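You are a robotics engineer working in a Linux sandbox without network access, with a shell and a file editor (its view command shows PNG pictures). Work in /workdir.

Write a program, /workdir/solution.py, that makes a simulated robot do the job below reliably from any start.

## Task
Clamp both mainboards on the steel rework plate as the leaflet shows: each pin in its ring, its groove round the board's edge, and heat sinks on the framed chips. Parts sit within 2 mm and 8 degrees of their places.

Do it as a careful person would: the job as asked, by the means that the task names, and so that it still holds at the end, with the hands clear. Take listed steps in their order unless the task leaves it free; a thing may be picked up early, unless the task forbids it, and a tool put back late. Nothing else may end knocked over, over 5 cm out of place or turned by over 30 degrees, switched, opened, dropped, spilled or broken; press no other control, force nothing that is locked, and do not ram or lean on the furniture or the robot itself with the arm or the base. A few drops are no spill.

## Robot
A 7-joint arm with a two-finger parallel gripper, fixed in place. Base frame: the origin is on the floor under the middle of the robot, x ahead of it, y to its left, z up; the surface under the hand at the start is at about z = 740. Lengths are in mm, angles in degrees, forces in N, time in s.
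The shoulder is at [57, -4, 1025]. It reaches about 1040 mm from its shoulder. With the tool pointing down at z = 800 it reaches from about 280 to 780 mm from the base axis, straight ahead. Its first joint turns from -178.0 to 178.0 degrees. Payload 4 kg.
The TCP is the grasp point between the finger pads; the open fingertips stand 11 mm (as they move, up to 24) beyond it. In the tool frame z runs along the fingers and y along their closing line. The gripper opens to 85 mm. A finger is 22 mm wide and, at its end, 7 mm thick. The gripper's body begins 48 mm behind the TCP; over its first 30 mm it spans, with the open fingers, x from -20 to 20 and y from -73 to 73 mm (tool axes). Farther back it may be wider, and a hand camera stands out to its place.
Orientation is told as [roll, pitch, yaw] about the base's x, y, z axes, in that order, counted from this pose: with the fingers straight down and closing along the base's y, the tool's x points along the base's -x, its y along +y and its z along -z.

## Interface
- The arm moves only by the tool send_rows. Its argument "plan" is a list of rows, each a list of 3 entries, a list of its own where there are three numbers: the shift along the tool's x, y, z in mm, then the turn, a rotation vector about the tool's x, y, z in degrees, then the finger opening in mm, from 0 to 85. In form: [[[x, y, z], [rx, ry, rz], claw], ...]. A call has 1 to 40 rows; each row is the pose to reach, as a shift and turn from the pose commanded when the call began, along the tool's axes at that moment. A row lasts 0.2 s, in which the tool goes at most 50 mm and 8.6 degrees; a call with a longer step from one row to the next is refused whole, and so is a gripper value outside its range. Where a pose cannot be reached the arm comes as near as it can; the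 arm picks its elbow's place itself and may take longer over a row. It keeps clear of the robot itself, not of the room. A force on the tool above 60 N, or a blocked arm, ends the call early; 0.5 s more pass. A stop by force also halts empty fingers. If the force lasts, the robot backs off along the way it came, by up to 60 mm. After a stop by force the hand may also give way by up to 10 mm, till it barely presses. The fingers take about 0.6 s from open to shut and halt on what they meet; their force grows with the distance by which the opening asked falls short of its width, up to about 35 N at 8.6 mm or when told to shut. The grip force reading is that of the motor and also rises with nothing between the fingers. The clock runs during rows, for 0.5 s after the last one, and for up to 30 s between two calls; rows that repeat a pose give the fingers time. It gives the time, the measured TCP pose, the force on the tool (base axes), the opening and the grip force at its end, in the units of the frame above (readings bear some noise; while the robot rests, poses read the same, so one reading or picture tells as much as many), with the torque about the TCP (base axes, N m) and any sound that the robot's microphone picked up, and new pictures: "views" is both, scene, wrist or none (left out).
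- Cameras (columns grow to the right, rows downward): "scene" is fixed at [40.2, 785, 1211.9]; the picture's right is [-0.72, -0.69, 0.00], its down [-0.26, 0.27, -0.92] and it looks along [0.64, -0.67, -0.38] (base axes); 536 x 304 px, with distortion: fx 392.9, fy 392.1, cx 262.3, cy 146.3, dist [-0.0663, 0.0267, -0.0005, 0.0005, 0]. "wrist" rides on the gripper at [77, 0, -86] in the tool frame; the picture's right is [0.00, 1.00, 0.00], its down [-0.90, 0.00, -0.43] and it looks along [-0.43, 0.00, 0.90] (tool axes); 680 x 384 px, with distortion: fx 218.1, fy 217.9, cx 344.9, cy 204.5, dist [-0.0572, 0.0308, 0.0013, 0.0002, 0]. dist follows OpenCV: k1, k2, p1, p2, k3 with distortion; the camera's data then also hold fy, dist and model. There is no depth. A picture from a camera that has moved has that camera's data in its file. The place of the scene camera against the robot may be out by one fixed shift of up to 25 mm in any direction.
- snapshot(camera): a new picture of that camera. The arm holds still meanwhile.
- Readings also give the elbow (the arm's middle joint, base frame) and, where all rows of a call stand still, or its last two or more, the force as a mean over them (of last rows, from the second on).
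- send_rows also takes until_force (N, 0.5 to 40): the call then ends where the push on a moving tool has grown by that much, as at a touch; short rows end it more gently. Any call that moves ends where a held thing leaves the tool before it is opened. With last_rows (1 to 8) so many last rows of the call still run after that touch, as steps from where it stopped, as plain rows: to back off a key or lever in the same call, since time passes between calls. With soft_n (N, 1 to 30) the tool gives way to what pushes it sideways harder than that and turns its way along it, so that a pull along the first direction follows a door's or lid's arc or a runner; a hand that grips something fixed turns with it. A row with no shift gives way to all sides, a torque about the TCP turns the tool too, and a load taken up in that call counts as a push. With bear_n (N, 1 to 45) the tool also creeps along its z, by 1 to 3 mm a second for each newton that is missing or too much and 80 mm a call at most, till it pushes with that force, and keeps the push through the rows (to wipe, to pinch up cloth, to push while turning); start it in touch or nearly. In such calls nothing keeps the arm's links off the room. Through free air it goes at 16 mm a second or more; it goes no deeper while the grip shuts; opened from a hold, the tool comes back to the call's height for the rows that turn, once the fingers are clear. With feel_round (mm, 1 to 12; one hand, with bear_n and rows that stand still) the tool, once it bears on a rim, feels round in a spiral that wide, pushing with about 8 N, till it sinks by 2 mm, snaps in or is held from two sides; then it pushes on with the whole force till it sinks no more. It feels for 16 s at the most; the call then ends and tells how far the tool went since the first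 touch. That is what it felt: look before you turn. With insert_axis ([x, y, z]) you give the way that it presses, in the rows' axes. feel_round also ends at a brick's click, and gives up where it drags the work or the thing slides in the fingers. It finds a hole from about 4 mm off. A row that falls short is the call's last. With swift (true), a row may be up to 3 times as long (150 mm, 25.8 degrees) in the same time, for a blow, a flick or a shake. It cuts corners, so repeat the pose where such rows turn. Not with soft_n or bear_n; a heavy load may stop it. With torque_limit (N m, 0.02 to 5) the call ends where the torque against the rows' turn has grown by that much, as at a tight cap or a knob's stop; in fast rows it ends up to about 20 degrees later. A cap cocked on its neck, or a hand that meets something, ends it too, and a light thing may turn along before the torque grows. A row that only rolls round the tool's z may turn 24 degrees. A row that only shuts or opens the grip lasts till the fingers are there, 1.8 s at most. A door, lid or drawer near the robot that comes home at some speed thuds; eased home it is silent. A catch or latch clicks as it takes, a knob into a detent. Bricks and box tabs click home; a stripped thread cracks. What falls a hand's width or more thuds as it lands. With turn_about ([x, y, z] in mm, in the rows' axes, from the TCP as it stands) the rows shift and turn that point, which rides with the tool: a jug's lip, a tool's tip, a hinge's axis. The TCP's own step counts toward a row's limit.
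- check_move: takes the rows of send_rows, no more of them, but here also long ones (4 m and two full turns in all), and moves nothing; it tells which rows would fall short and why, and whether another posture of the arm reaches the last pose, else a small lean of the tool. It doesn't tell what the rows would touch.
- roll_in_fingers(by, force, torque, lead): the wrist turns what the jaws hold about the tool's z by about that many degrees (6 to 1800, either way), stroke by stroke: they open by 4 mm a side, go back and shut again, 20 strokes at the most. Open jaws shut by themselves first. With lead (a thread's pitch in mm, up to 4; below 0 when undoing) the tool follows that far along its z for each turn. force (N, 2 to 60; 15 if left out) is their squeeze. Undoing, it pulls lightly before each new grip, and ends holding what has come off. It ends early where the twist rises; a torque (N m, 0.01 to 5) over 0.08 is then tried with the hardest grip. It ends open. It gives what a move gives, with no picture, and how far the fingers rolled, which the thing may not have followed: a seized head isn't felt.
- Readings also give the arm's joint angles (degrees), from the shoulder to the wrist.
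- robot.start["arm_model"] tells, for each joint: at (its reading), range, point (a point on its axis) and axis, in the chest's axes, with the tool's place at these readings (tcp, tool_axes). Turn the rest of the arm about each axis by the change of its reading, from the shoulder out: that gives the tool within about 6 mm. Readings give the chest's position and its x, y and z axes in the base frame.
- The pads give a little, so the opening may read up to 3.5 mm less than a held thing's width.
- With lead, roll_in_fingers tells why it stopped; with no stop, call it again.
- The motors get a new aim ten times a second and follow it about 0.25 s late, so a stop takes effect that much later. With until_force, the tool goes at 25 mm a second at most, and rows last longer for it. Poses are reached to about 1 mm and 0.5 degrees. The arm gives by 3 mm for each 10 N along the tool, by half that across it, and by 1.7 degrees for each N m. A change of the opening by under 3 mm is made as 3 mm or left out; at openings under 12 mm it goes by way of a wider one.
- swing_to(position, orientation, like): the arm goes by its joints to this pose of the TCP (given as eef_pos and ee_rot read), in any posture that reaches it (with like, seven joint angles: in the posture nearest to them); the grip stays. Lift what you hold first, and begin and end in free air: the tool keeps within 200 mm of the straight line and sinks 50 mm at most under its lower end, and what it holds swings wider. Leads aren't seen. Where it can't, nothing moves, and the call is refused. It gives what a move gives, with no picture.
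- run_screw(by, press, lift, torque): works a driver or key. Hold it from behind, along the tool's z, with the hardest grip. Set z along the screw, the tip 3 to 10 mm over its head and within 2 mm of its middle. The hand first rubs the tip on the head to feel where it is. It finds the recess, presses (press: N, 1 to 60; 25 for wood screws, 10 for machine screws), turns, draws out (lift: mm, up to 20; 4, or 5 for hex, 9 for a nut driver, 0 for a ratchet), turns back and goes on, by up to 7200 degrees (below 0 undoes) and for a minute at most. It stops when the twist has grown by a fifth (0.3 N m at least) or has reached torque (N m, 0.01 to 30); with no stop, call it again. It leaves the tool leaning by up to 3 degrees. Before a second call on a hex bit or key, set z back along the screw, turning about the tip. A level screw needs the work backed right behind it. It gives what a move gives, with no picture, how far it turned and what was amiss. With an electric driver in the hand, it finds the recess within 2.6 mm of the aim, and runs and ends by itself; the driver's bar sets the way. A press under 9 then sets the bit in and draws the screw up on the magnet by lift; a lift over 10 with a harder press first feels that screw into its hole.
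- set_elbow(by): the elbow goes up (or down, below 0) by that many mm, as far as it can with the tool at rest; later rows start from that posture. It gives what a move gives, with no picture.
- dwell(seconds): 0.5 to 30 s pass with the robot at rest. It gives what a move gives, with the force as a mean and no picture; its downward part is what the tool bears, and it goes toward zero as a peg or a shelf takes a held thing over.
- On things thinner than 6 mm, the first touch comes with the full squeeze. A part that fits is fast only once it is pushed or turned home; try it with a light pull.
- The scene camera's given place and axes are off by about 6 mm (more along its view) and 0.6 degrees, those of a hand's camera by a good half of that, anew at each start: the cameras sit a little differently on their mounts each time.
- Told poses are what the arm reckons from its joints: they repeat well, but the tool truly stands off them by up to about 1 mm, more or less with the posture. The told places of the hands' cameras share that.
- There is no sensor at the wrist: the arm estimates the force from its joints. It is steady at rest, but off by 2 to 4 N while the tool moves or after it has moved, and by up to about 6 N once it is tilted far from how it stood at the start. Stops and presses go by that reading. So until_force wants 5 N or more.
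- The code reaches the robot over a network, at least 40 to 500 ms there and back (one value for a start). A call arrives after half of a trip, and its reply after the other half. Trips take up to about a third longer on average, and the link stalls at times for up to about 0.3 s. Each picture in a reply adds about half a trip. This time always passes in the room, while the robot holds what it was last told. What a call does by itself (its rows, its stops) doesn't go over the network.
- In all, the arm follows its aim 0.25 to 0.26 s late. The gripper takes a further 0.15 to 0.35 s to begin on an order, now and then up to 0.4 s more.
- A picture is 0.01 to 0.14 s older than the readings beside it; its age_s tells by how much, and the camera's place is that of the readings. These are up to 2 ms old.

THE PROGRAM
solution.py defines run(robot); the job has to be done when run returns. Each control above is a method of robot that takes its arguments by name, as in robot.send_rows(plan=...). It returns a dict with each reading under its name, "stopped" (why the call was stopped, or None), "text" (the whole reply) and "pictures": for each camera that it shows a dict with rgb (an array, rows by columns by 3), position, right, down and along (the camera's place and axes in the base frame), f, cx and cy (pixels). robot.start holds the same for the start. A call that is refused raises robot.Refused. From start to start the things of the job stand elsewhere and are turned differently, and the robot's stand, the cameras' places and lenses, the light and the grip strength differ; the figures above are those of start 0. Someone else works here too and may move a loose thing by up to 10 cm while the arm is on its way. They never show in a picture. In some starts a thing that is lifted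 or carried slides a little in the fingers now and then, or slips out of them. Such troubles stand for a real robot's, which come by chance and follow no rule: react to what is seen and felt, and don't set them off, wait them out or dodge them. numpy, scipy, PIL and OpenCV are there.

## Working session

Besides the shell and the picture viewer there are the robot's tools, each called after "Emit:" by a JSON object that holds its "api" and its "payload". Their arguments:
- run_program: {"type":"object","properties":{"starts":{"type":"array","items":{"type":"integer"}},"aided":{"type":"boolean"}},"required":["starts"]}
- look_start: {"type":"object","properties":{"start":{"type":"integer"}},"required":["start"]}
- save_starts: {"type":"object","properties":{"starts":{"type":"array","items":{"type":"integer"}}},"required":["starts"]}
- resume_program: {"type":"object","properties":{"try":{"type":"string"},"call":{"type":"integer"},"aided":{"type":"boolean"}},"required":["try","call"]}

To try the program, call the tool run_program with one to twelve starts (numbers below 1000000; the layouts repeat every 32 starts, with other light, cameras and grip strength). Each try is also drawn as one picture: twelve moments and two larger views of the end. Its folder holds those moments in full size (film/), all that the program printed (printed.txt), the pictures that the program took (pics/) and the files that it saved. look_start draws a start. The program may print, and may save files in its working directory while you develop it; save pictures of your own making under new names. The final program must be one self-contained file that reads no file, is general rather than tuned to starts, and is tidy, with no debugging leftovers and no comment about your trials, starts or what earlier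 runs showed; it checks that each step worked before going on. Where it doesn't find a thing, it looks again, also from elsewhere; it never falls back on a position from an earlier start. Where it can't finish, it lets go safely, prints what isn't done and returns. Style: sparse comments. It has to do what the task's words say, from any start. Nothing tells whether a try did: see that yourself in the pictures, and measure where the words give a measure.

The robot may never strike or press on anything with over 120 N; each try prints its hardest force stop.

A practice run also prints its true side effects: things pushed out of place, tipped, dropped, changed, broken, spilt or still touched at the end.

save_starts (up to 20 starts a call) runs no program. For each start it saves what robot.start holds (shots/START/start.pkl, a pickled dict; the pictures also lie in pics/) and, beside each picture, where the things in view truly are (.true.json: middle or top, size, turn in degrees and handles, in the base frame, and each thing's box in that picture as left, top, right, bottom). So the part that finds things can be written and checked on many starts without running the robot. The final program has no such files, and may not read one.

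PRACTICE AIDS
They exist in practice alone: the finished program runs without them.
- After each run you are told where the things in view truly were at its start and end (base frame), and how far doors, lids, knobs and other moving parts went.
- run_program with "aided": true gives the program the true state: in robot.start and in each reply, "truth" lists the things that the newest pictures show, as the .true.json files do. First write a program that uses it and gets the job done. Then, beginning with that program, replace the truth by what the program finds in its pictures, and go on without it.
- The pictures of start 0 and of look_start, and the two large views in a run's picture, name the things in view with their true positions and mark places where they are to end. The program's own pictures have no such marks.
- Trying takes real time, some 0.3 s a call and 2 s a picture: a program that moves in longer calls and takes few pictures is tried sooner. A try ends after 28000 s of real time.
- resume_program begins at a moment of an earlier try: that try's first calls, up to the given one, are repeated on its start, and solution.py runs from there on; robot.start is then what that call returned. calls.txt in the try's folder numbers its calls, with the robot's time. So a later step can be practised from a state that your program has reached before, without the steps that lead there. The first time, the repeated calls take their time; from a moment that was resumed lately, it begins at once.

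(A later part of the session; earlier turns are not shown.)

```bash
cd /workdir; ls; wc -l src/*.py; cat src/a_geom.py src/b_view.py
```

```text
dev
ls.py
mont.py
pics
runs
shots
solution.py
src
st.py
start0
  136 src/a_geom.py
  171 src/b_view.py
  246 src/b_w_things.py
  228 src/b_x_site.py
  115 src/c_arm.py
  173 src/d_plan.py
  452 src/e_job.py
 1521 total
"""Clamps both mainboards on the rework plate: boards, then their pins, then the heat sinks."""
import copy
import itertools
from collections import Counter
from dataclasses import dataclass, replace
from functools import cache

import cv2
import numpy as np
from scipy.ndimage import map_coordinates, median_filter
from scipy.optimize import least_squares
from scipy.spatial.transform import Rotation

UP = np.array([0.0, 0.0, 1.0])
TOOL_DOWN = np.diag([-1.0, 1.0, -1.0])
CAMERA = np.array([77.0, 0.0, -86.0])


class Failed(Exception):
    """A step did not work."""


def vec(*values):
    return np.array(values, float)


def unit(v):
    return v / np.linalg.norm(v)


def spin(turn):
    return cv2.Rodrigues(np.radians(np.asarray(turn, float)))[0]


def rotvec(R):
    return Rotation.from_matrix(R).as_rotvec(degrees=True)


def rz(angle):
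    return spin([0, 0, angle])


def turn_between(A, B):
    return np.degrees(np.arccos(np.clip(((A * B).sum() - 1) / 2, -1, 1)))


def heading(v):
    return np.degrees(np.arctan2(v[1], v[0]))


def wrap(angle, period=360):
    return (angle + period / 2) % period - period / 2


def angle_between(a, b):
    return np.degrees(np.arccos(np.clip(np.dot(a, b), -1, 1)))


def align(a, b):
    """The least rotation that takes unit vector a to b."""
    axis = np.cross(a, b)
    return spin(axis / (np.linalg.norm(axis) + 1e-12) * angle_between(a, b))


def tool(yaw, tilt=0.0, toward=0.0):
    """Fingers down at that yaw, then leant so that they point toward that heading."""
    return spin(tilt * rz(toward) @ [0, -1, 0]) @ rz(yaw) @ TOOL_DOWN


def tip_length(opening):
    """How far the fingertips stand beyond the TCP."""
    return 10.9 + 0.957 * (np.sqrt(57.15 ** 2 - (opening / 2 - 4.9) ** 2) - 43.04)


def lattice(*axes):
    return np.stack(np.meshgrid(*axes, indexing="ij"), -1).reshape(-1, len(axes)).astype(float)


def disc(radius):
    return cv2.getStructuringElement(cv2.MORPH_ELLIPSE, (2 * radius + 1,) * 2)


def opened(mask, radius):
    return cv2.morphologyEx(mask.astype(np.uint8), cv2.MORPH_OPEN, disc(radius))


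def closed(mask, radius):
    return cv2.morphologyEx(mask.astype(np.uint8), cv2.MORPH_CLOSE, disc(radius))


def teal(rgb):
    r, g, b = np.moveaxis(rgb, -1, 0).astype(np.float32)
    return (2 * r < np.minimum(g, b)) & (abs(g - b) < 0.25 * g) & (g > 40)


@dataclass
class Pose:
    p: np.ndarray
    R: np.ndarray

    def __call__(self, points):
        return np.asarray(points, float) @ self.R.T + self.p

    def __matmul__(self, other):
        return Pose(self(other.p), self.R @ other.R)

    def local(self, points):
        return (np.asarray(points, float) - self.p) @ self.R

    def inverse(self):
        return Pose(-self.p @ self.R, self.R.T)

    def shifted(self, shift):
        return Pose(self.p + shift, self.R)

    def turned(self, R):
        return Pose(self.p, self.R @ R)

    def at_height(self, z):
        return Pose(vec(*self.p[:2], z), self.R)

    def levelled(self):
        return Pose(self.p, rz(self.yaw))

    def nudged(self, x):
        """Shifted by x[:3] and turned by x[3:], along its own axes."""
        return Pose(self(x[:3]), self.R @ spin(x[3:6]))

    @property
    def yaw(self):
        return heading(self.R[:, 0])

    @property
    def tilt(self):
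        return angle_between(self.R[:, 2], UP)



RED, BLUE, WARM, WHITE, BRIGHT, TAN = range(6)


def hand_pieces(opening):
    """Convex pieces of the hand that stand in the wrist camera's view, in the tool frame."""
    tip, half = tip_length(opening), opening / 2
    pad = lattice([-11, 11], [half + 0.5, half + 7.5], [tip, tip - 38])
    link = np.vstack([lattice([-7, 7], [half + 13], [tip - 6]), lattice([-14, 14], [half + 4, half + 22], [tip - 40]),
                      lattice([-19, 19], [half / 2 + 2, half / 2 + 50], [-52, -62])])
    return pad, link, pad * [1, -1, 1], link * [1, -1, 1], lattice([-20, 24], [-35, 35], [-55, -65])


class View:
    """A wrist picture. The camera's told place is corrected by the shared array mount."""

    def __init__(self, picture, hand, opening, mount):
        axes = Rotation.from_matrix(np.c_[picture["right"], picture["down"], picture["along"]]).as_matrix()
        self.told, self.hand, self.mount = Pose(vec(*picture["position"]), axes), hand, mount
        self.focal, self.middle, self.dist = vec(picture["f"], picture["fy"]), vec(picture["cx"], picture["cy"]), picture["dist"]
        self.rgb = picture["rgb"]
        mat = self.rgb[teal(self.rgb)]
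        self.gain = (120 / np.median(mat, axis=0)[[1, 1, 2]] if len(mat) > 500 else np.ones(3)).astype(np.float32)
        r, g, b = cv2.GaussianBlur(self.rgb * self.gain, (0, 0), 0.5).transpose(2, 0, 1)
        self.layers = np.stack([r - g, b - r, r - b, np.minimum(r, np.minimum(g, b)), (r + 2 * g) / 3, r])
        self.clear = np.pad(np.ones(np.subtract(r.shape, 6), np.uint8), 3)
        self.hide(hand(piece) for piece in hand_pieces(opening))

    def hide(self, solids):
        mask = np.ones_like(self.clear)
        for points in solids:
            if self.camera.local(points)[:, 2].min() > 5:
                cv2.fillConvexPoly(mask, cv2.convexHull(self.project(points).round().astype(np.int32)), 0)
        self.clear = self.clear & cv2.erode(mask, disc(1))

    def without(self, things):
        """The same picture, with what these things cover left out."""
        other = copy.copy(self)
        other.hide(thing.pose(thing.kind.hull(0.3)) for thing in things)
        return other

    def moved(self, pose):
        other = copy.copy(self)
        other.told = pose @ self.told
        return other

    @property
    def camera(self):
        return self.told.nudged(self.mount)

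    def project(self, points):
        c = self.camera.local(points)
        xy = c[..., :2] / np.maximum(c[..., 2:], 1)
        x, y = xy[..., 0], xy[..., 1]
        k1, k2, p1, p2, k3 = self.dist
        s = np.minimum(x * x + y * y, 5)
        tangential = np.stack([2 * p1 * x * y + p2 * (s + 2 * x * x), p1 * (s + 2 * y * y) + 2 * p2 * x * y], -1)
        return (xy * (1 + s * (k1 + s * (k2 + s * k3)))[..., None] + tangential) * self.focal + self.middle

    def sees(self, pixels):
        u, v = np.moveaxis(np.clip(np.round(pixels), 0, np.array(self.clear.shape[::-1]) - 1).astype(int), -1, 0)
        return self.clear[v, u] > 0

    def sample(self, layer, pixels):
        u, v = np.moveaxis(pixels, -1, 0)
        return map_coordinates(self.layers, np.broadcast_arrays(layer, v, u), order=1, mode="nearest")

    def colours(self, points):
        """The colours at a grid of points, and whether each is in sight."""
        pixels = self.project(points).astype(np.float32)
        return cv2.remap(self.rgb, pixels, None, cv2.INTER_LINEAR) * self.gain, self.sees(pixels)


@dataclass
class Lines:
    """Stations on the bright lines of a thing's top, or on edges whose bright side lies along across."""
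    points: np.ndarray
    across: np.ndarray
    layer: np.ndarray
    gap: np.ndarray
    edge: np.ndarray

    @staticmethod
    def of(points, across, layer, gap, edge=False):
        n = len(points)
        return Lines(points, np.broadcast_to(across, (n, 3)), np.full(n, layer), np.full(n, gap), np.full(n, edge))

    @staticmethod
    def ring(centre, radius, layer, gap):
        out = np.array([rz(a)[:, 0] for a in range(0, 360, 15)])
        return Lines.of(centre + radius * out, out, layer, gap)

    @staticmethod
    def frame(centre, half, count, layer, gap, edge=False):
        sides = [np.c_[np.ones(count), np.linspace(-0.8, 0.8, count), np.zeros(count)] @ rz(a).T for a in range(0, 360, 90)]
        return Lines.join(Lines.of(centre + side * vec(*half, 0), -side.mean(0), layer, gap, edge) for side in sides)

    @staticmethod
    def join(pieces):
        return Lines(*map(np.concatenate, zip(*(vars(x).values() for x in pieces))))

    def moved(self, pose):
        return replace(self, points=pose(self.points), across=self.across @ pose.R.T)

    def only(self, keep):
        return Lines(*(x[keep] for x in vars(self).values()))

    def probe(self, view, pose):
        """Pixels of the stations, with the normal and the line's reach there."""
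        at, along, across = view.project(pose(self.points + 0.1 * np.stack([0 * self.across, np.cross(UP, self.across), self.across])))
        normal = (along - at)[:, ::-1] * [1, -1] / (np.linalg.norm(along - at, axis=1, keepdims=True) + 1e-9)
        scale = 10 * ((across - at) * normal).sum(1)
        return at, normal * np.sign(scale)[:, None], np.maximum(abs(scale) * self.gap, 1.3)[:, None]

    def shown(self, view, pose, at):
        """Which stations are in sight; an edge counts only where it is the thing's outline."""
        return view.sees(at) & ~(self.edge & (self.across @ unit(pose.local(view.camera.p)) < -0.1))

    def contrast(self, view, at, step):
        """Two measures of how the lines stand out at these pixels: a smooth one and a strict one."""
        low, mid, high = (view.sample(self.layer, at + k * step) for k in (-1, 0, 1))
        return (np.where(self.edge, high - low, mid - (low + high) / 2),
                np.where(self.edge, np.minimum(high - mid, mid - low), mid - np.maximum(low, high)))

    def scores(self, views, pose, shifts=np.zeros((1, 3))):
        """From 0 (absent) to 1: how well the lines show with the thing at each shift from pose."""
        total, count = 0, 0
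        for view in views:
            _, normal, gap = self.probe(view, pose)
            at = view.project(pose(self.points) + shifts[:, None])
            strict, seen = np.maximum(self.contrast(view, at, normal * gap)[1], 0), self.shown(view, pose, at)
            total, count = total + (seen * strict / (strict + 6)).sum(1), count + seen.sum(1)
        return total / np.maximum(count, 0.4 * len(self.points))

    def search(self, views, pose, reach, step, turns=(0,)):
        """The best level shift and turn from pose, and its score."""
        span = np.arange(-(reach // step), reach // step + 1) * step
        shifts = lattice(span, span, [0])
        poses = [Pose(pose.p, rz(turn) @ pose.R) for turn in turns]
        scores = np.array([self.scores(views, x, shifts) for x in poses])
        i, j = np.unravel_index((scores - 0.04 * np.linalg.norm(shifts, axis=1) / reach).argmax(), scores.shape)
        return poses[i].shifted(shifts[j]), scores[i, j]

    def trace(self, view, pose, reach):
        """How far from each station its line lies in the picture, and the weight of that finding."""
        at, normal, gap = self.probe(view, pose)
        offsets = np.arange(-reach, reach + 0.1, 0.25)
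        smooth, strict = self.contrast(view, at + offsets[:, None, None] * normal, normal * gap)
        best, n = smooth.argmax(0), np.arange(len(at))
        inner = np.clip(best, 1, len(offsets) - 2)
        a, b, c = smooth[inner - 1, n], smooth[inner, n], smooth[inner + 1, n]
        strength = np.maximum(strict[inner, n], 0) * (best == inner) * self.shown(view, pose, at)
        return at, normal, offsets[inner] + np.clip(0.125 * (c - a) / np.maximum(2 * b - a - c, 1e-6), -0.25, 0.25), strength / (strength + 12)

    def fit(self, views, guess, slack):
        """Refines a pose; slack is the doubt per axis. Also gives the share of the lines in sight that are met."""
        slack, x = vec(*slack), np.zeros(6)
        for reach in (2.0, 1.5, 1.25):
            pose = guess.nudged(x * slack)
            traces = [self.trace(view, pose, reach) for view in views]
            at, normal, offset, strength = map(np.concatenate, zip(*traces))
            moved = [np.concatenate([view.project(pose.nudged(step)(self.points)) for view in views]) for step in np.diag(slack / 100)]
            J, miss = 100 * ((moved - at) * normal).sum(2).T, offset
            for scale in (1.0, 0.6, 0.4, 0.3, 0.3):
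                weight = strength / (1 + (miss / scale) ** 2) / 0.3 ** 2
                change = np.linalg.solve(J.T * weight @ J + np.eye(6), J.T * weight @ offset - x)
                miss = offset - J @ change
            x += change
        seen = np.concatenate([self.shown(view, pose, trace[0]) for view, trace in zip(views, traces)])
        return guess.nudged(x * slack), ((abs(miss) < 0.5) & (strength > 0.25)).sum() / max(seen.sum(), 0.3 * len(self.points))
```

```bash
cd /workdir; cat src/b_w_things.py
```

```text
BEVEL = 1.6
FIN_PITCH = 7 / 24
SEAT, RIM = 0.5, 1.7  # heights of a chip's top and of its frame over the middle of a board


@dataclass(eq=False)
class Kind:
    """A sort of thing. Its frame has the origin in its middle and z up; a heat sink's fins run along y."""
    colour: str
    family: str
    size: np.ndarray
    top: Lines

    @property
    def round(self):
        return self.family == "pin"

    @cache
    def hull(self, grown=0.0):
        x, y, z = self.size / 2 + grown
        if self.round:
            return np.array([rz(a) @ [x, 0, h] for a in range(0, 360, 10) for h in (-z, z)])
        return lattice([-x, x], [-y, y], [-z, z])

    def depth(self, R):
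        """How far it reaches below its middle in that attitude."""
        return (self.hull() @ R[2]).max()

    def at_rest(self, R):
        """The nearest attitude in which it stays put on a level top."""
        up = R[2]
        if self.round and abs(up[2]) < 0.7:
            face = unit(up * [1, 1, 0])
        else:
            face = np.sign(up) * (np.arange(3) == (2 if self.round else abs(up).argmax()))
        return align(R @ face, UP) @ R


@dataclass(eq=False)
class Thing:
    kind: Kind
    pose: Pose
    sure: bool = False
    failures: int = 0


@dataclass(eq=False)
class Place:
    """Where a thing belongs, in the plate's frame. A pin's x points away from its board."""
    name: str
    kind: Kind
    pose: Pose
    board: "Place" = None


def sink_kind(width):
    fins, along = width * FIN_PITCH * vec(-1.5, -0.5, 0.5, 1.5), width * np.linspace(-0.35, 0.35, 5)
    lines = [Lines.of(lattice(fins, along, [5.5]), vec(1, 0, 0), BRIGHT, width * FIN_PITCH / 2)]
    for s in (-1, 1):
        lines.append(Lines.of(lattice(np.r_[fins - 0.25, fins + 0.25], [s * width / 2], [5.5]), vec(0, -s, 0), WARM, 0.9, True))
        lines.append(Lines.of(lattice([s * width / 2], along, [5.5]), vec(-s, 0, 0), WARM, 0.9, True))
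    return Kind("copper", "sink", vec(width, width, 11), Lines.join(lines))


PINS = {colour: Kind(colour, "pin", vec(15, 15, 16), Lines.ring(8 * UP, 3.65, WHITE, 1.8)) for colour in ("red", "blue", "yellow")}
LARGE, SMALL = sink_kind(16), sink_kind(11)
WARM_KINDS = [LARGE, SMALL, PINS["yellow"]]


def leaflet_steps():
    """The places, step by step as on the leaflet."""
    layout = {"customer": ("grey", -56, [(-6, 15), (8, -20)],
                           [("yellow", 0, 15.95), ("blue", 0, -15.95), ("blue", 180, -2), ("red", 90, 6), ("red", 270, 4)]),
              "donor": ("green", 56, [(4, -16), (8, 21)], [("blue", 0, 6), ("blue", 180, 0), ("red", 90, -6), ("red", 270, -5)])}
    boards, pins, sinks = [], [], []
    for name, (colour, x, chips, rings) in layout.items():
        top = Lines.join([Lines.frame(vec(*chips[0], 1.55), (8.9, 8.9), 7, WHITE, 1.2),
                          Lines.frame(vec(*chips[1], 1.55), (6.4, 6.4), 5, WHITE, 1.2),
                          Lines.frame(-0.5 * UP, (22.65, 34.7), 12, TAN, 1.2)])
        board = Place(f"{name} board", Kind(colour, "board", vec(46, 70, 3.4), top), Pose(vec(x, 0, 5.7), np.eye(3)))
        boards.append([board])
        pins.append([Place(f"{tint} pin of the {name} board", PINS[tint],
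                           Pose(vec(x, 0, 8) + rz(side) @ [39.13 if side % 180 else 27.36, along, 0], rz(side)), board)
                     for tint, side, along in rings])
        sinks.append([Place(f"{size} heat sink of the {name} board", kind, board.pose.shifted([*chip, SEAT + 5.5]), board)
                      for size, kind, chip in zip(("large", "small"), (LARGE, SMALL), chips)])
    return boards + pins + sinks


STEPS = leaflet_steps()
PLACES = [place for step in STEPS for place in step]
BOARDS = [place for place in PLACES if place.kind.family == "board"]
PLATE_SIZE = vec(224, 136, 6)
RINGS = [Lines.ring(place.pose.p * [1, 1, 0], 8.75, {"red": RED, "blue": BLUE, "yellow": WARM}[place.kind.colour], 1.4)
         for place in PLACES if place.kind.round]
PLATE = Lines.join(RINGS + [Lines.frame(0 * UP, (112.65, 68.4), 16, RED, 1.2, True)])
ATTITUDES = [rz(a) @ spin(b * axis) for a in range(0, 360, 15) for b in (0, 25, 45, 65, 90) for axis in (vec(1, 0, 0), vec(0.7, 0.7, 0))]
QUARTER_TURNS = Rotation.create_group("O").as_matrix().round()
FIRM = 1e-3


def painted(colour, rgb):
    """Where a picture shows a part of that colour, with its flanks, which mirror the mat."""
    r, g, b = np.moveaxis(rgb, -1, 0)
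    if colour == "red":
        return (r > 1.35 * np.maximum(g, b) + 8) & (g < 1.25 * b + 8)
    if colour == "blue":
        return (b > 1.3 * g + 8) & (b > 1.35 * r)
    return (g > 1.13 * b + 3) & ((r > 0.9 * g) | (g < 80) | (b < 0.3 * g))


def tangent_planes(view, colour, point):
    """Planes through the camera that touch the outline of the part nearest to point, as normals and offsets."""
    eye = view.camera.p
    distance, axes = np.linalg.norm(point - eye), align(-UP, unit(point - eye))
    span = np.arange(-27, 27.1, 0.3)
    flat = lattice(span, span, [0]).reshape(len(span), len(span), 3)
    rgb, seen = view.colours(point + flat @ axes.T)
    mask = opened(closed(painted(colour, cv2.GaussianBlur(rgb, (0, 0), 1.2)) & seen, 2), 4)
    _, labels, stats, middles = cv2.connectedComponentsWithStats(cv2.dilate(mask, disc(9)))
    off = np.linalg.norm(middles * 0.3 - 27, axis=1) + 100 * (stats[:, cv2.CC_STAT_AREA] < 1500)
    if off[1:].min(initial=100) > 15:
        return None
    region = (labels == 1 + off[1:].argmin()) & (mask > 0)
    ways = np.array([rz(a)[:, 0] for a in range(0, 360, 12)])
    reach = flat[region] @ ways.T
    whole = cv2.erode(seen.astype(np.uint8), disc(5))[region][reach.argmax(0)] > 0
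    if whole.mean() < 0.5:
        return None
    normals = (ways + np.outer(reach.max(0) / distance, UP))[whole] @ axes.T
    normals /= np.linalg.norm(normals, axis=1, keepdims=True)
    return normals, normals @ eye


def fit_solid(kind, planes, attitudes, floor=None):
    """The pose in which the solid touches all the planes, and the miss. On a floor it may only turn about the upright."""
    normals, offsets = map(np.concatenate, zip(*planes))
    inverse = np.linalg.pinv(normals)

    def room(R):
        return offsets - BEVEL - (normals @ R @ kind.hull(-BEVEL).T).max(1)

    def polish(R):
        def misses(x):
            rest = 0.002 * x[4:] if floor is None else [8 * (x[2] - floor - kind.depth(R)), 10 * x[4], 10 * x[5]]
            return np.r_[room(spin(x[4:]) @ R) - normals @ x[:3] - x[3], 3 * x[3], rest]

        start = np.r_[inverse @ room(R), np.zeros(4)]
        if floor is not None:
            start[2] = floor + kind.depth(R)
        found = least_squares(misses, start, loss="soft_l1", f_scale=0.4, x_scale=[1, 1, 1, 1, 8, 8, 8], max_nfev=25)
        return Pose(found.x[:3], spin(found.x[4:]) @ R), abs(found.fun).mean()

    likely = sorted(attitudes, key=lambda R: (room(R) - normals @ (inverse @ room(R))).std())[:3]
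    return min(map(polish, likely), key=lambda x: x[1])


def facing(view, pose, normal):
    return unit(view.camera.p - pose.p) @ pose.R @ normal


def fin_evidence(kind, views, pose):
    """Positive where the faces that should show fins in that pose do."""
    width, total = kind.size[0], 0
    phase = np.linspace(-1.4375, 1.4375, 24)
    x = phase * width * FIN_PITCH
    patches = [(UP, lattice(x, s * width * np.linspace(0.15, 0.38, 5), [5.5])) for s in (-1, 1)]
    patches += [(vec(0, s, 0), lattice(x, [s * width / 2], np.linspace(1.2, 4.2, 5))) for s in (-1, 1)]
    for view, (normal, points) in itertools.product(views, patches):
        profile = view.colours(pose(points).reshape(len(x), -1, 3))[0][..., 1].mean(1)
        ripple = profile - np.polyval(np.polyfit(x, profile, 2), x)
        swing = 2 * abs(ripple @ np.exp(2j * np.pi * phase)) / (profile + 10).sum()
        square_on = facing(view, pose, normal)
        total += np.clip(4 * (square_on - 0.45), 0, 1) * np.clip(12 * (1.01 - square_on), 0.3, 1) * (min(swing, 0.2) - 0.05)
    return 4 * total


def head_evidence(kind, views, pose):
    """Positive where the pin's white ring and its groove lie as in that pose."""
    total = 0
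    rim = np.array([rz(a) @ [7, 0, 0] for a in range(0, 360, 10)])
    for view in views:
        end_on = facing(view, pose, UP)
        if end_on > 0.45:
            total += kind.top.fit([view], pose, [1, 1, FIRM, FIRM, FIRM, FIRM])[1] - 0.4
        if abs(end_on) < 0.6:
            side = rim[facing(view, pose, rim.T) > -1]
            head, groove = (np.ptp(view.colours(pose([side + z * UP]))[0], axis=-1).mean() for z in (3.5, -3.5))
            total += (head - groove) / (head + groove + 10)
    return total


def recognise(colour, views, point, floors):
    """The small part near point, and by how much its top is told from its other faces. None if no part fits."""
    outlines = [(view, tangent_planes(view, colour, point)) for view in views]
    views, planes = [v for v, x in outlines if x], [x for _, x in outlines if x]
    if len(views) < 2:
        return None, 0
    kinds = WARM_KINDS if colour in ("copper", "yellow") else [PINS[colour]]
    kind, pose, miss = min(((kind, *fit_solid(kind, planes, ATTITUDES)) for kind in kinds), key=lambda x: x[2])
    if miss > 0.8:
        return None, 0
    R = kind.at_rest(pose.R)
    foot = pose.p[2] - kind.depth(R)
    floor = min(floors(pose.p), key=lambda z: abs(z + 1 - foot))
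    floor = floor if abs(floor + 1 - foot) < 3.5 else foot
    level, level_miss = fit_solid(kind, planes, [R], floor)
    if level_miss < 1.3 * miss + 0.1 or turn_between(R, pose.R) < 11:
        pose = Pose(level.p, kind.at_rest(level.R)).at_height(floor + kind.depth(R))
    evidence = head_evidence if kind.round else fin_evidence
    turns = [np.eye(3), spin([180, 0, 0])] if kind.round else [Q for Q in QUARTER_TURNS if np.allclose(abs(Q) @ kind.size, kind.size)]
    ranked = sorted(((evidence(kind, views, pose.turned(Q)), pose.R @ Q) for Q in turns), key=lambda x: -x[0])
    score, R = ranked[0]
    rival = next(s for s, other in ranked if other[:, 2] @ R[:, 2] < 0.5 or abs(other[:, 1] @ R[:, 1]) < 0.5)
    if kind.round and abs(R[2, 2]) < 0.99:
        R = R @ rz(heading(R[2]))
    note("   recognise", colour, kind.size[0], pose.p, "up", R[:, 2], "miss %.2f/%.2f margin %.2f views %d" % (miss, level_miss, score - rival, len(views)))  # dev
    return Thing(kind, Pose(pose.p, R), True), score - rival


def recognise_board(kind, views, point, heights):
    """The board near point, sought in the first view and then fitted to all. None if it isn't there."""
    tries = [kind.top.search(views[:1], Pose(vec(*point[:2], z), np.eye(3)), 10, 1, range(0, 360, 3)) for z in heights]
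    pose = max(tries, key=lambda x: x[1])[0]
    pose = kind.top.fit(views[:1], pose, [1, 1, 2, 3, 3, 2])[0]
    sight = views[0].camera.p - pose.p
    shifts = np.outer(np.arange(-8, 8, 0.4), sight / sight[2])
    pose, share = kind.top.fit(views, pose.shifted(shifts[kind.top.scores(views[1:], pose, shifts).argmax()]), [1, 1, 1, 2, 2, 2])
    note("   board", kind.colour, [round(x[1], 2) for x in tries], pose.p, "yaw %.1f tilt %.1f share %.2f" % (pose.yaw, pose.tilt, share))  # dev
    return Thing(kind, pose, True) if share > 0.45 else None


def in_sight(thing, view):
    """Whether the view shows the thing where it is thought to be."""
    kind = thing.kind
    if kind.family == "board":
        return kind.top.fit([view], thing.pose, [1, 1, 1, FIRM, FIRM, 1])[1] > 0.4
    planes = tangent_planes(view, kind.colour, thing.pose.p)
    if planes is None:
        return False
    normals, offsets = planes
    miss = np.median(abs(offsets - BEVEL - (normals @ thing.pose(kind.hull(-BEVEL)).T).max(1)))
    note("   in sight %.2f" % miss)  # dev
    return miss < 1.5
```

```bash
cd /workdir; cat src/b_x_site.py
```

```text
class Chart:
    """The table top at height z as seen from above, blended from several views."""
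    CELL = 1.5

    def __init__(self, views, z):
        xs, ys = np.arange(250, 960, self.CELL), np.arange(-750, 750, self.CELL)
        self.points = lattice(xs, ys, [z]).reshape(len(xs), len(ys), 3)
        total, weights = 0, 1e-12
        for view in views:
            rgb, seen = view.colours(self.points)
            sight = view.camera.p - self.points
            weight = (seen * (sight[..., 2] / np.linalg.norm(sight, axis=2)) ** 12)[..., None]
            total, weights = total + rgb * weight, weights + weight
        self.rgb = (total / weights).astype(np.float32)

    def blobs(self, mask, least, most=np.inf):
        """Masks of the patches with an area in that range, the largest first."""
        _, labels, stats, _ = cv2.connectedComponentsWithStats(mask)
        areas = stats[1:, cv2.CC_STAT_AREA] * self.CELL ** 2
        return [labels == i + 1 for i in np.argsort(-areas) if least < areas[i] < most]

    def rectangle(self, blob):
        """Pose and size of the rectangle round a patch, with its x along the longer side."""
        middle, size, angle = cv2.minAreaRect(self.points[blob][:, :2].astype(np.float32))
        return Pose(vec(*middle, self.points[0, 0, 2]), rz(angle + 90 * (size[0] < size[1]))), vec(max(size), min(size))


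@dataclass
class Box:
    pose: Pose
    half: np.ndarray
    round: bool = False
    bevel: float = 0.0

    def gap(self, points):
        q = abs(self.pose.local(points))
        if self.round:
            q[..., 0], q[..., 1] = np.hypot(q[..., 0], q[..., 1]), 0
        q -= self.half - self.bevel
        return np.linalg.norm(np.maximum(q, 0), axis=-1) + np.minimum(q.max(-1), 0) - self.bevel

    def covers(self, points, grown=0.0):
        return (abs(self.pose.local(points)[..., :2]) < self.half[:2] + grown).all(-1)


class Site:
    """What is known of the work place. Placed things are kept in the plate's frame."""

    def __init__(self):
        self.level = 752.0  # top of the plate, until it is felt
        self.mat = self.leaflet = self.plate = None
        self.loose, self.placed, self.stands = [], {}, []

    @property
    def table(self):
        return self.level - 12

    @property
    def travel_level(self):
        return self.level + 26

    def things(self):
        return self.loose + [Thing(place.kind, self.plate @ pose, True) for place, pose in self.placed.items()]

    def target(self, place):
        """Where a thing is to go, in the plate's frame. A heat sink goes by its board."""
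        if place.kind.family == "sink":
            return self.placed[place.board] @ place.board.pose.inverse() @ place.pose
        return place.pose

    def tops(self):
        """The mat, the plate with its pads, and the boards' stands."""
        pads = [Box(self.plate.shifted(self.plate.R @ board.pose.p * [1, 1, 0]), vec(14, 24, 4)) for board in BOARDS]
        return [self.mat, Box(self.plate.shifted(-3 * UP), PLATE_SIZE / 2), *pads, *self.stands]

    def floors(self, point):
        """The heights on which a thing near that point may rest."""
        boards = [Box(t.pose.shifted(-UP), t.kind.size / 2) for t in self.things() if t.kind.family == "board"]
        near = vec(*point[:2], self.level) + lattice([-3, 3], [-3, 3], [0])
        heights = [np.where(box.covers(near), box.pose.p[2] + box.half[2], self.table) for box in self.tops() + boards]
        return set(np.max(heights, axis=0))

    def obstacles(self, but=None):
        def bounds(thing):
            if thing.sure:
                return Box(thing.pose, thing.kind.size / 2, thing.kind.round, 3 * thing.kind.round)
            return Box(thing.pose, vec(42, 42, 6) if thing.kind.family == "board" else vec(12, 12, 9), True)

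        return [self.leaflet] + [bounds(thing) for thing in self.things() if thing is not but]

    def marks(self):
        """The lines of the plate and of what is on it, less those that are covered."""
        lines = PLATE
        for place in filter(self.placed.get, PLACES):
            pose, kind = self.placed[place], place.kind
            covered = Box(pose, kind.size / 2 + [0, 0, 50], kind.round).gap(lines.points) < (2 if kind.family == "sink" else 3.5)
            lines = Lines.join([lines.only(~covered), kind.top.moved(pose)])
        return lines

    def small_things(self, but=None):
        return [thing for thing in self.things() if thing.sure and thing.kind.family != "board" and thing is not but]

    def find_mat(self, views):
        chart = Chart(views, self.level - 6)
        blobs = chart.blobs(closed(opened(teal(chart.rgb), 1), 3), 8000)
        if not blobs:
            raise Failed("the mat is not in sight")
        pose, size = chart.rectangle(np.any(blobs, axis=0))
        self.mat = Box(Pose(pose.p - 3 * UP, rz(wrap(pose.yaw + 90, 180))), vec(*size[::-1], 6) / 2)

    def find_leaflet(self, views):
        """The leaflet's foot is a long bright step behind the mat. Where it doesn't show, all behind the mat is kept clear."""
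        depth, along = self.mat.half[0] + np.arange(8, 80), np.arange(-450, 450, 3.0)
        best, foot, half = 0, self.mat.pose.nudged([depth[0], 0, -3, 0, 0, 0]), 450
        for angle in np.arange(-4, 4.1, 0.25) if views else ():
            frame = self.mat.pose.turned(rz(angle)).at_height(self.table)
            shots = [view.colours(frame(lattice(depth, along, [0])).reshape(len(depth), -1, 3)) for view in views]
            grey = sum(rgb.min(-1) * seen for rgb, seen in shots) / (sum(seen for _, seen in shots) + 1e-6) + 10
            step = np.log(grey[4:] / grey[:-4])
            totals = np.clip(step, -0.1, 0.25).sum(1)
            bright = np.flatnonzero(median_filter(step[totals.argmax()], 7) > 0.08)
            span = along[max(np.split(bright, np.flatnonzero(np.diff(bright) > 10) + 1), key=len)]
            if totals.max() > best and len(span) > 110:
                best, half = totals.max(), max(np.ptp(span) / 2, 212) + 5
                foot = frame.nudged([depth[totals.argmax() + 2], (span[0] + span[-1]) / 2, 0, 0, 0, 0])
        self.leaflet = Box(foot.turned(spin([0, 30, 0])).nudged([150, 0, 100, 0, 0, 0]), vec(150, half, 215))
        note("leaflet", self.mat.pose.local(foot.p), foot.yaw, half, "mat", self.mat.pose.p, self.mat.pose.yaw, self.mat.half)  # dev

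    def work_area(self, chart):
        return self.mat.covers(chart.points, 170) & (self.leaflet.gap(chart.points * [1, 1, 0] + self.table * UP) > 1)

    def find_plate(self, views):
        chart = Chart(views, self.level)
        rgb = cv2.blur(chart.rgb, (3, 3))
        plain = abs(rgb[..., 0] - rgb[..., 1]) < 0.25 * rgb[..., 1]
        steel = plain & self.mat.covers(chart.points, 60) & self.work_area(chart) & (rgb.max(-1) < 85)
        steel |= ~teal(rgb) & self.mat.covers(chart.points, -8)
        found = []
        for blob in chart.blobs(opened(closed(steel, 2), 30), 18000, 40000):
            pose = chart.rectangle(blob)[0]
            view = max(views, key=lambda v: v.sees(v.project(pose(PLATE.points))).mean() / np.linalg.norm(v.camera.p - pose.p))
            found += [self.marks().search([view], pose.turned(rz(flip)), 9, 1, np.arange(-4, 4.1)) for flip in (0, 180)]
        note("plate", [(x.p, round(x.yaw, 1), round(s, 2)) for x, s in found])  # dev
        pose, score = max(found, key=lambda x: x[1], default=(None, 0))
        if score < 0.12:
            raise Failed("the plate is not in sight")
        self.plate = pose

    def sight_plate(self, view):
        """The plate's pose as this view alone has it, before the camera is calibrated; None if too few rings show."""
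        found = [(ring.points.mean(0), *ring.search([view], self.plate, 11, 0.8)) for ring in RINGS]
        found = [(point, view.project(pose(point))) for point, pose, score in found if score > 0.45]
        if len(found) < 5:
            return None
        points, pixels = map(np.array, zip(*found))
        x = least_squares(lambda x: np.r_[np.ravel(view.project(self.plate.nudged(x)(points)) - pixels), 0.1 * x[:3], x[3:]], np.zeros(6), loss="soft_l1").x
        pose, share = Lines.join(RINGS).fit([view], self.plate.nudged(x), [2, 2, 2, 1, 1, 1])
        return pose if share > 0.6 else None

    def calibrate(self, views):
        """Finds how the camera sits on its mount, so that views from all round agree on the plate."""
        mount, plate = views[0].mount, self.plate.at_height(self.level)
        sights = [(view, pose.inverse() @ view.camera) for view in views if (pose := self.sight_plate(view))]
        if len(sights) < 4:
            raise Failed("too few of the plate's rings are in sight")

        def misses(x):
            poses = [plate.nudged(x[:6] * [1, 1, 0, 1, 1, 1]).inverse() @ view.told.nudged(x[6:]) @ camera.inverse() for view, camera in sights]
            return np.r_[np.ravel([np.r_[pose.p / 0.3, rotvec(pose.R) / 0.06] for pose in poses]), x[2:5] / 0.15, x[6:9] / 5, x[9:] / 0.5]

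        x = least_squares(misses, np.r_[np.zeros(6), mount]).x
        mount[:], self.plate = x[6:], plate.nudged(x[:6]).levelled()
        note("calibrate", len(sights), mount, self.plate.p, self.plate.yaw, x[3:5], "rms", np.sqrt((misses(x)[:-9].reshape(-1, 6) ** 2).mean(0)) * np.repeat([0.3, 0.06], 3))  # dev

    def track_plate(self, views, held=()):
        """Follows small moves of the plate; gives its pose as these views have it."""
        views, marks = [view.without(held) for view in views], self.marks()
        guess = marks.search(views, self.plate, 4.2, 0.6, (-1, 0, 1))[0]
        pose, share = marks.fit(views, guess, [2, 2, 0.7, 0.12, 0.12, 1])
        note("   plate moved", self.plate.local(pose.p), rotvec(self.plate.R.T @ pose.R), "share %.2f" % share)  # dev
        if share < 0.3:
            raise Failed("the plate is not where it was")
        self.plate = pose.levelled().at_height(self.level)
        return pose

    def find_loose(self, views):
        chart = Chart(views, self.level + 3)
        area = self.work_area(chart)
        self.loose = self.find_boards(chart, area) + self.find_parts(chart, area)

    def find_boards(self, chart, area):
        """Boards are broad patches of fine grain."""
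        green = chart.rgb[..., 1]
        grain = cv2.blur(abs(cv2.GaussianBlur(green, (0, 0), 0.6) - cv2.GaussianBlur(green, (0, 0), 1.5)), (3, 3))
        grain = np.where(area & ~teal(chart.rgb), np.minimum(grain - np.median(grain[teal(chart.rgb)]), 2.5), -1)
        for board in self.placed.keys() & BOARDS:
            grain[Box(self.plate @ board.pose, board.kind.size / 2).covers(chart.points, 4)] = -1
        grain = cv2.filter2D(grain, -1, disc(14) / disc(14).sum())
        _, g, b = np.moveaxis(cv2.blur(chart.rgb, (21, 21)), -1, 0)
        found = []
        for kind in (board.kind for board in BOARDS if board not in self.placed):
            score = grain * ((g > 1.13 * b) == (kind.colour == "green"))
            blobs = chart.blobs((score > max(0.88 * score.max(), 1)).astype(np.uint8), 0)
            found += [Thing(kind, Pose(chart.points[blob].mean(0), np.eye(3))) for blob in blobs[:2]]
            note("   boards", kind.colour, [(chart.points[x].mean(0), score[x].max().round(2)) for x in chart.blobs((score > 1).astype(np.uint8), 0)])  # dev
        return found

    def find_parts(self, chart, area):
        """Pins and heat sinks are small patches of strong colour."""
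        rgb = cv2.blur(chart.rgb, (3, 3))
        hue, saturation, value = np.moveaxis(cv2.cvtColor(rgb, cv2.COLOR_RGB2HSV), -1, 0)
        gaudy = area & (saturation > 0.22) & (saturation * value > 36) & ((hue < 70) | (hue > 207))
        for place in self.placed.keys() - BOARDS:
            gaudy &= np.linalg.norm((chart.points - self.plate(self.placed[place].p))[..., :2], axis=-1) > 14
        found = []
        for blob in chart.blobs(opened(gaudy, 2), 50, 900):
            tint, point = np.median(wrap(hue[blob])), chart.points[blob].mean(0)
            if tint < 11:
                kind = PINS["blue" if tint < -80 else "red"]
            elif tint > 39 and np.median(saturation[blob]) > 0.42:
                kind = PINS["yellow"]
            else:
                kind = LARGE if blob.sum() * chart.CELL ** 2 > 215 else SMALL
            found.append(Thing(kind, Pose(vec(*point[:2], max(self.floors(point)) + 8), np.eye(3))))
            note("   blob", kind.colour, kind.size[0], point[:2].round(), round(tint), blob.sum() * 2.25, "%.2f" % np.median(saturation[blob]))  # dev
        return found
```

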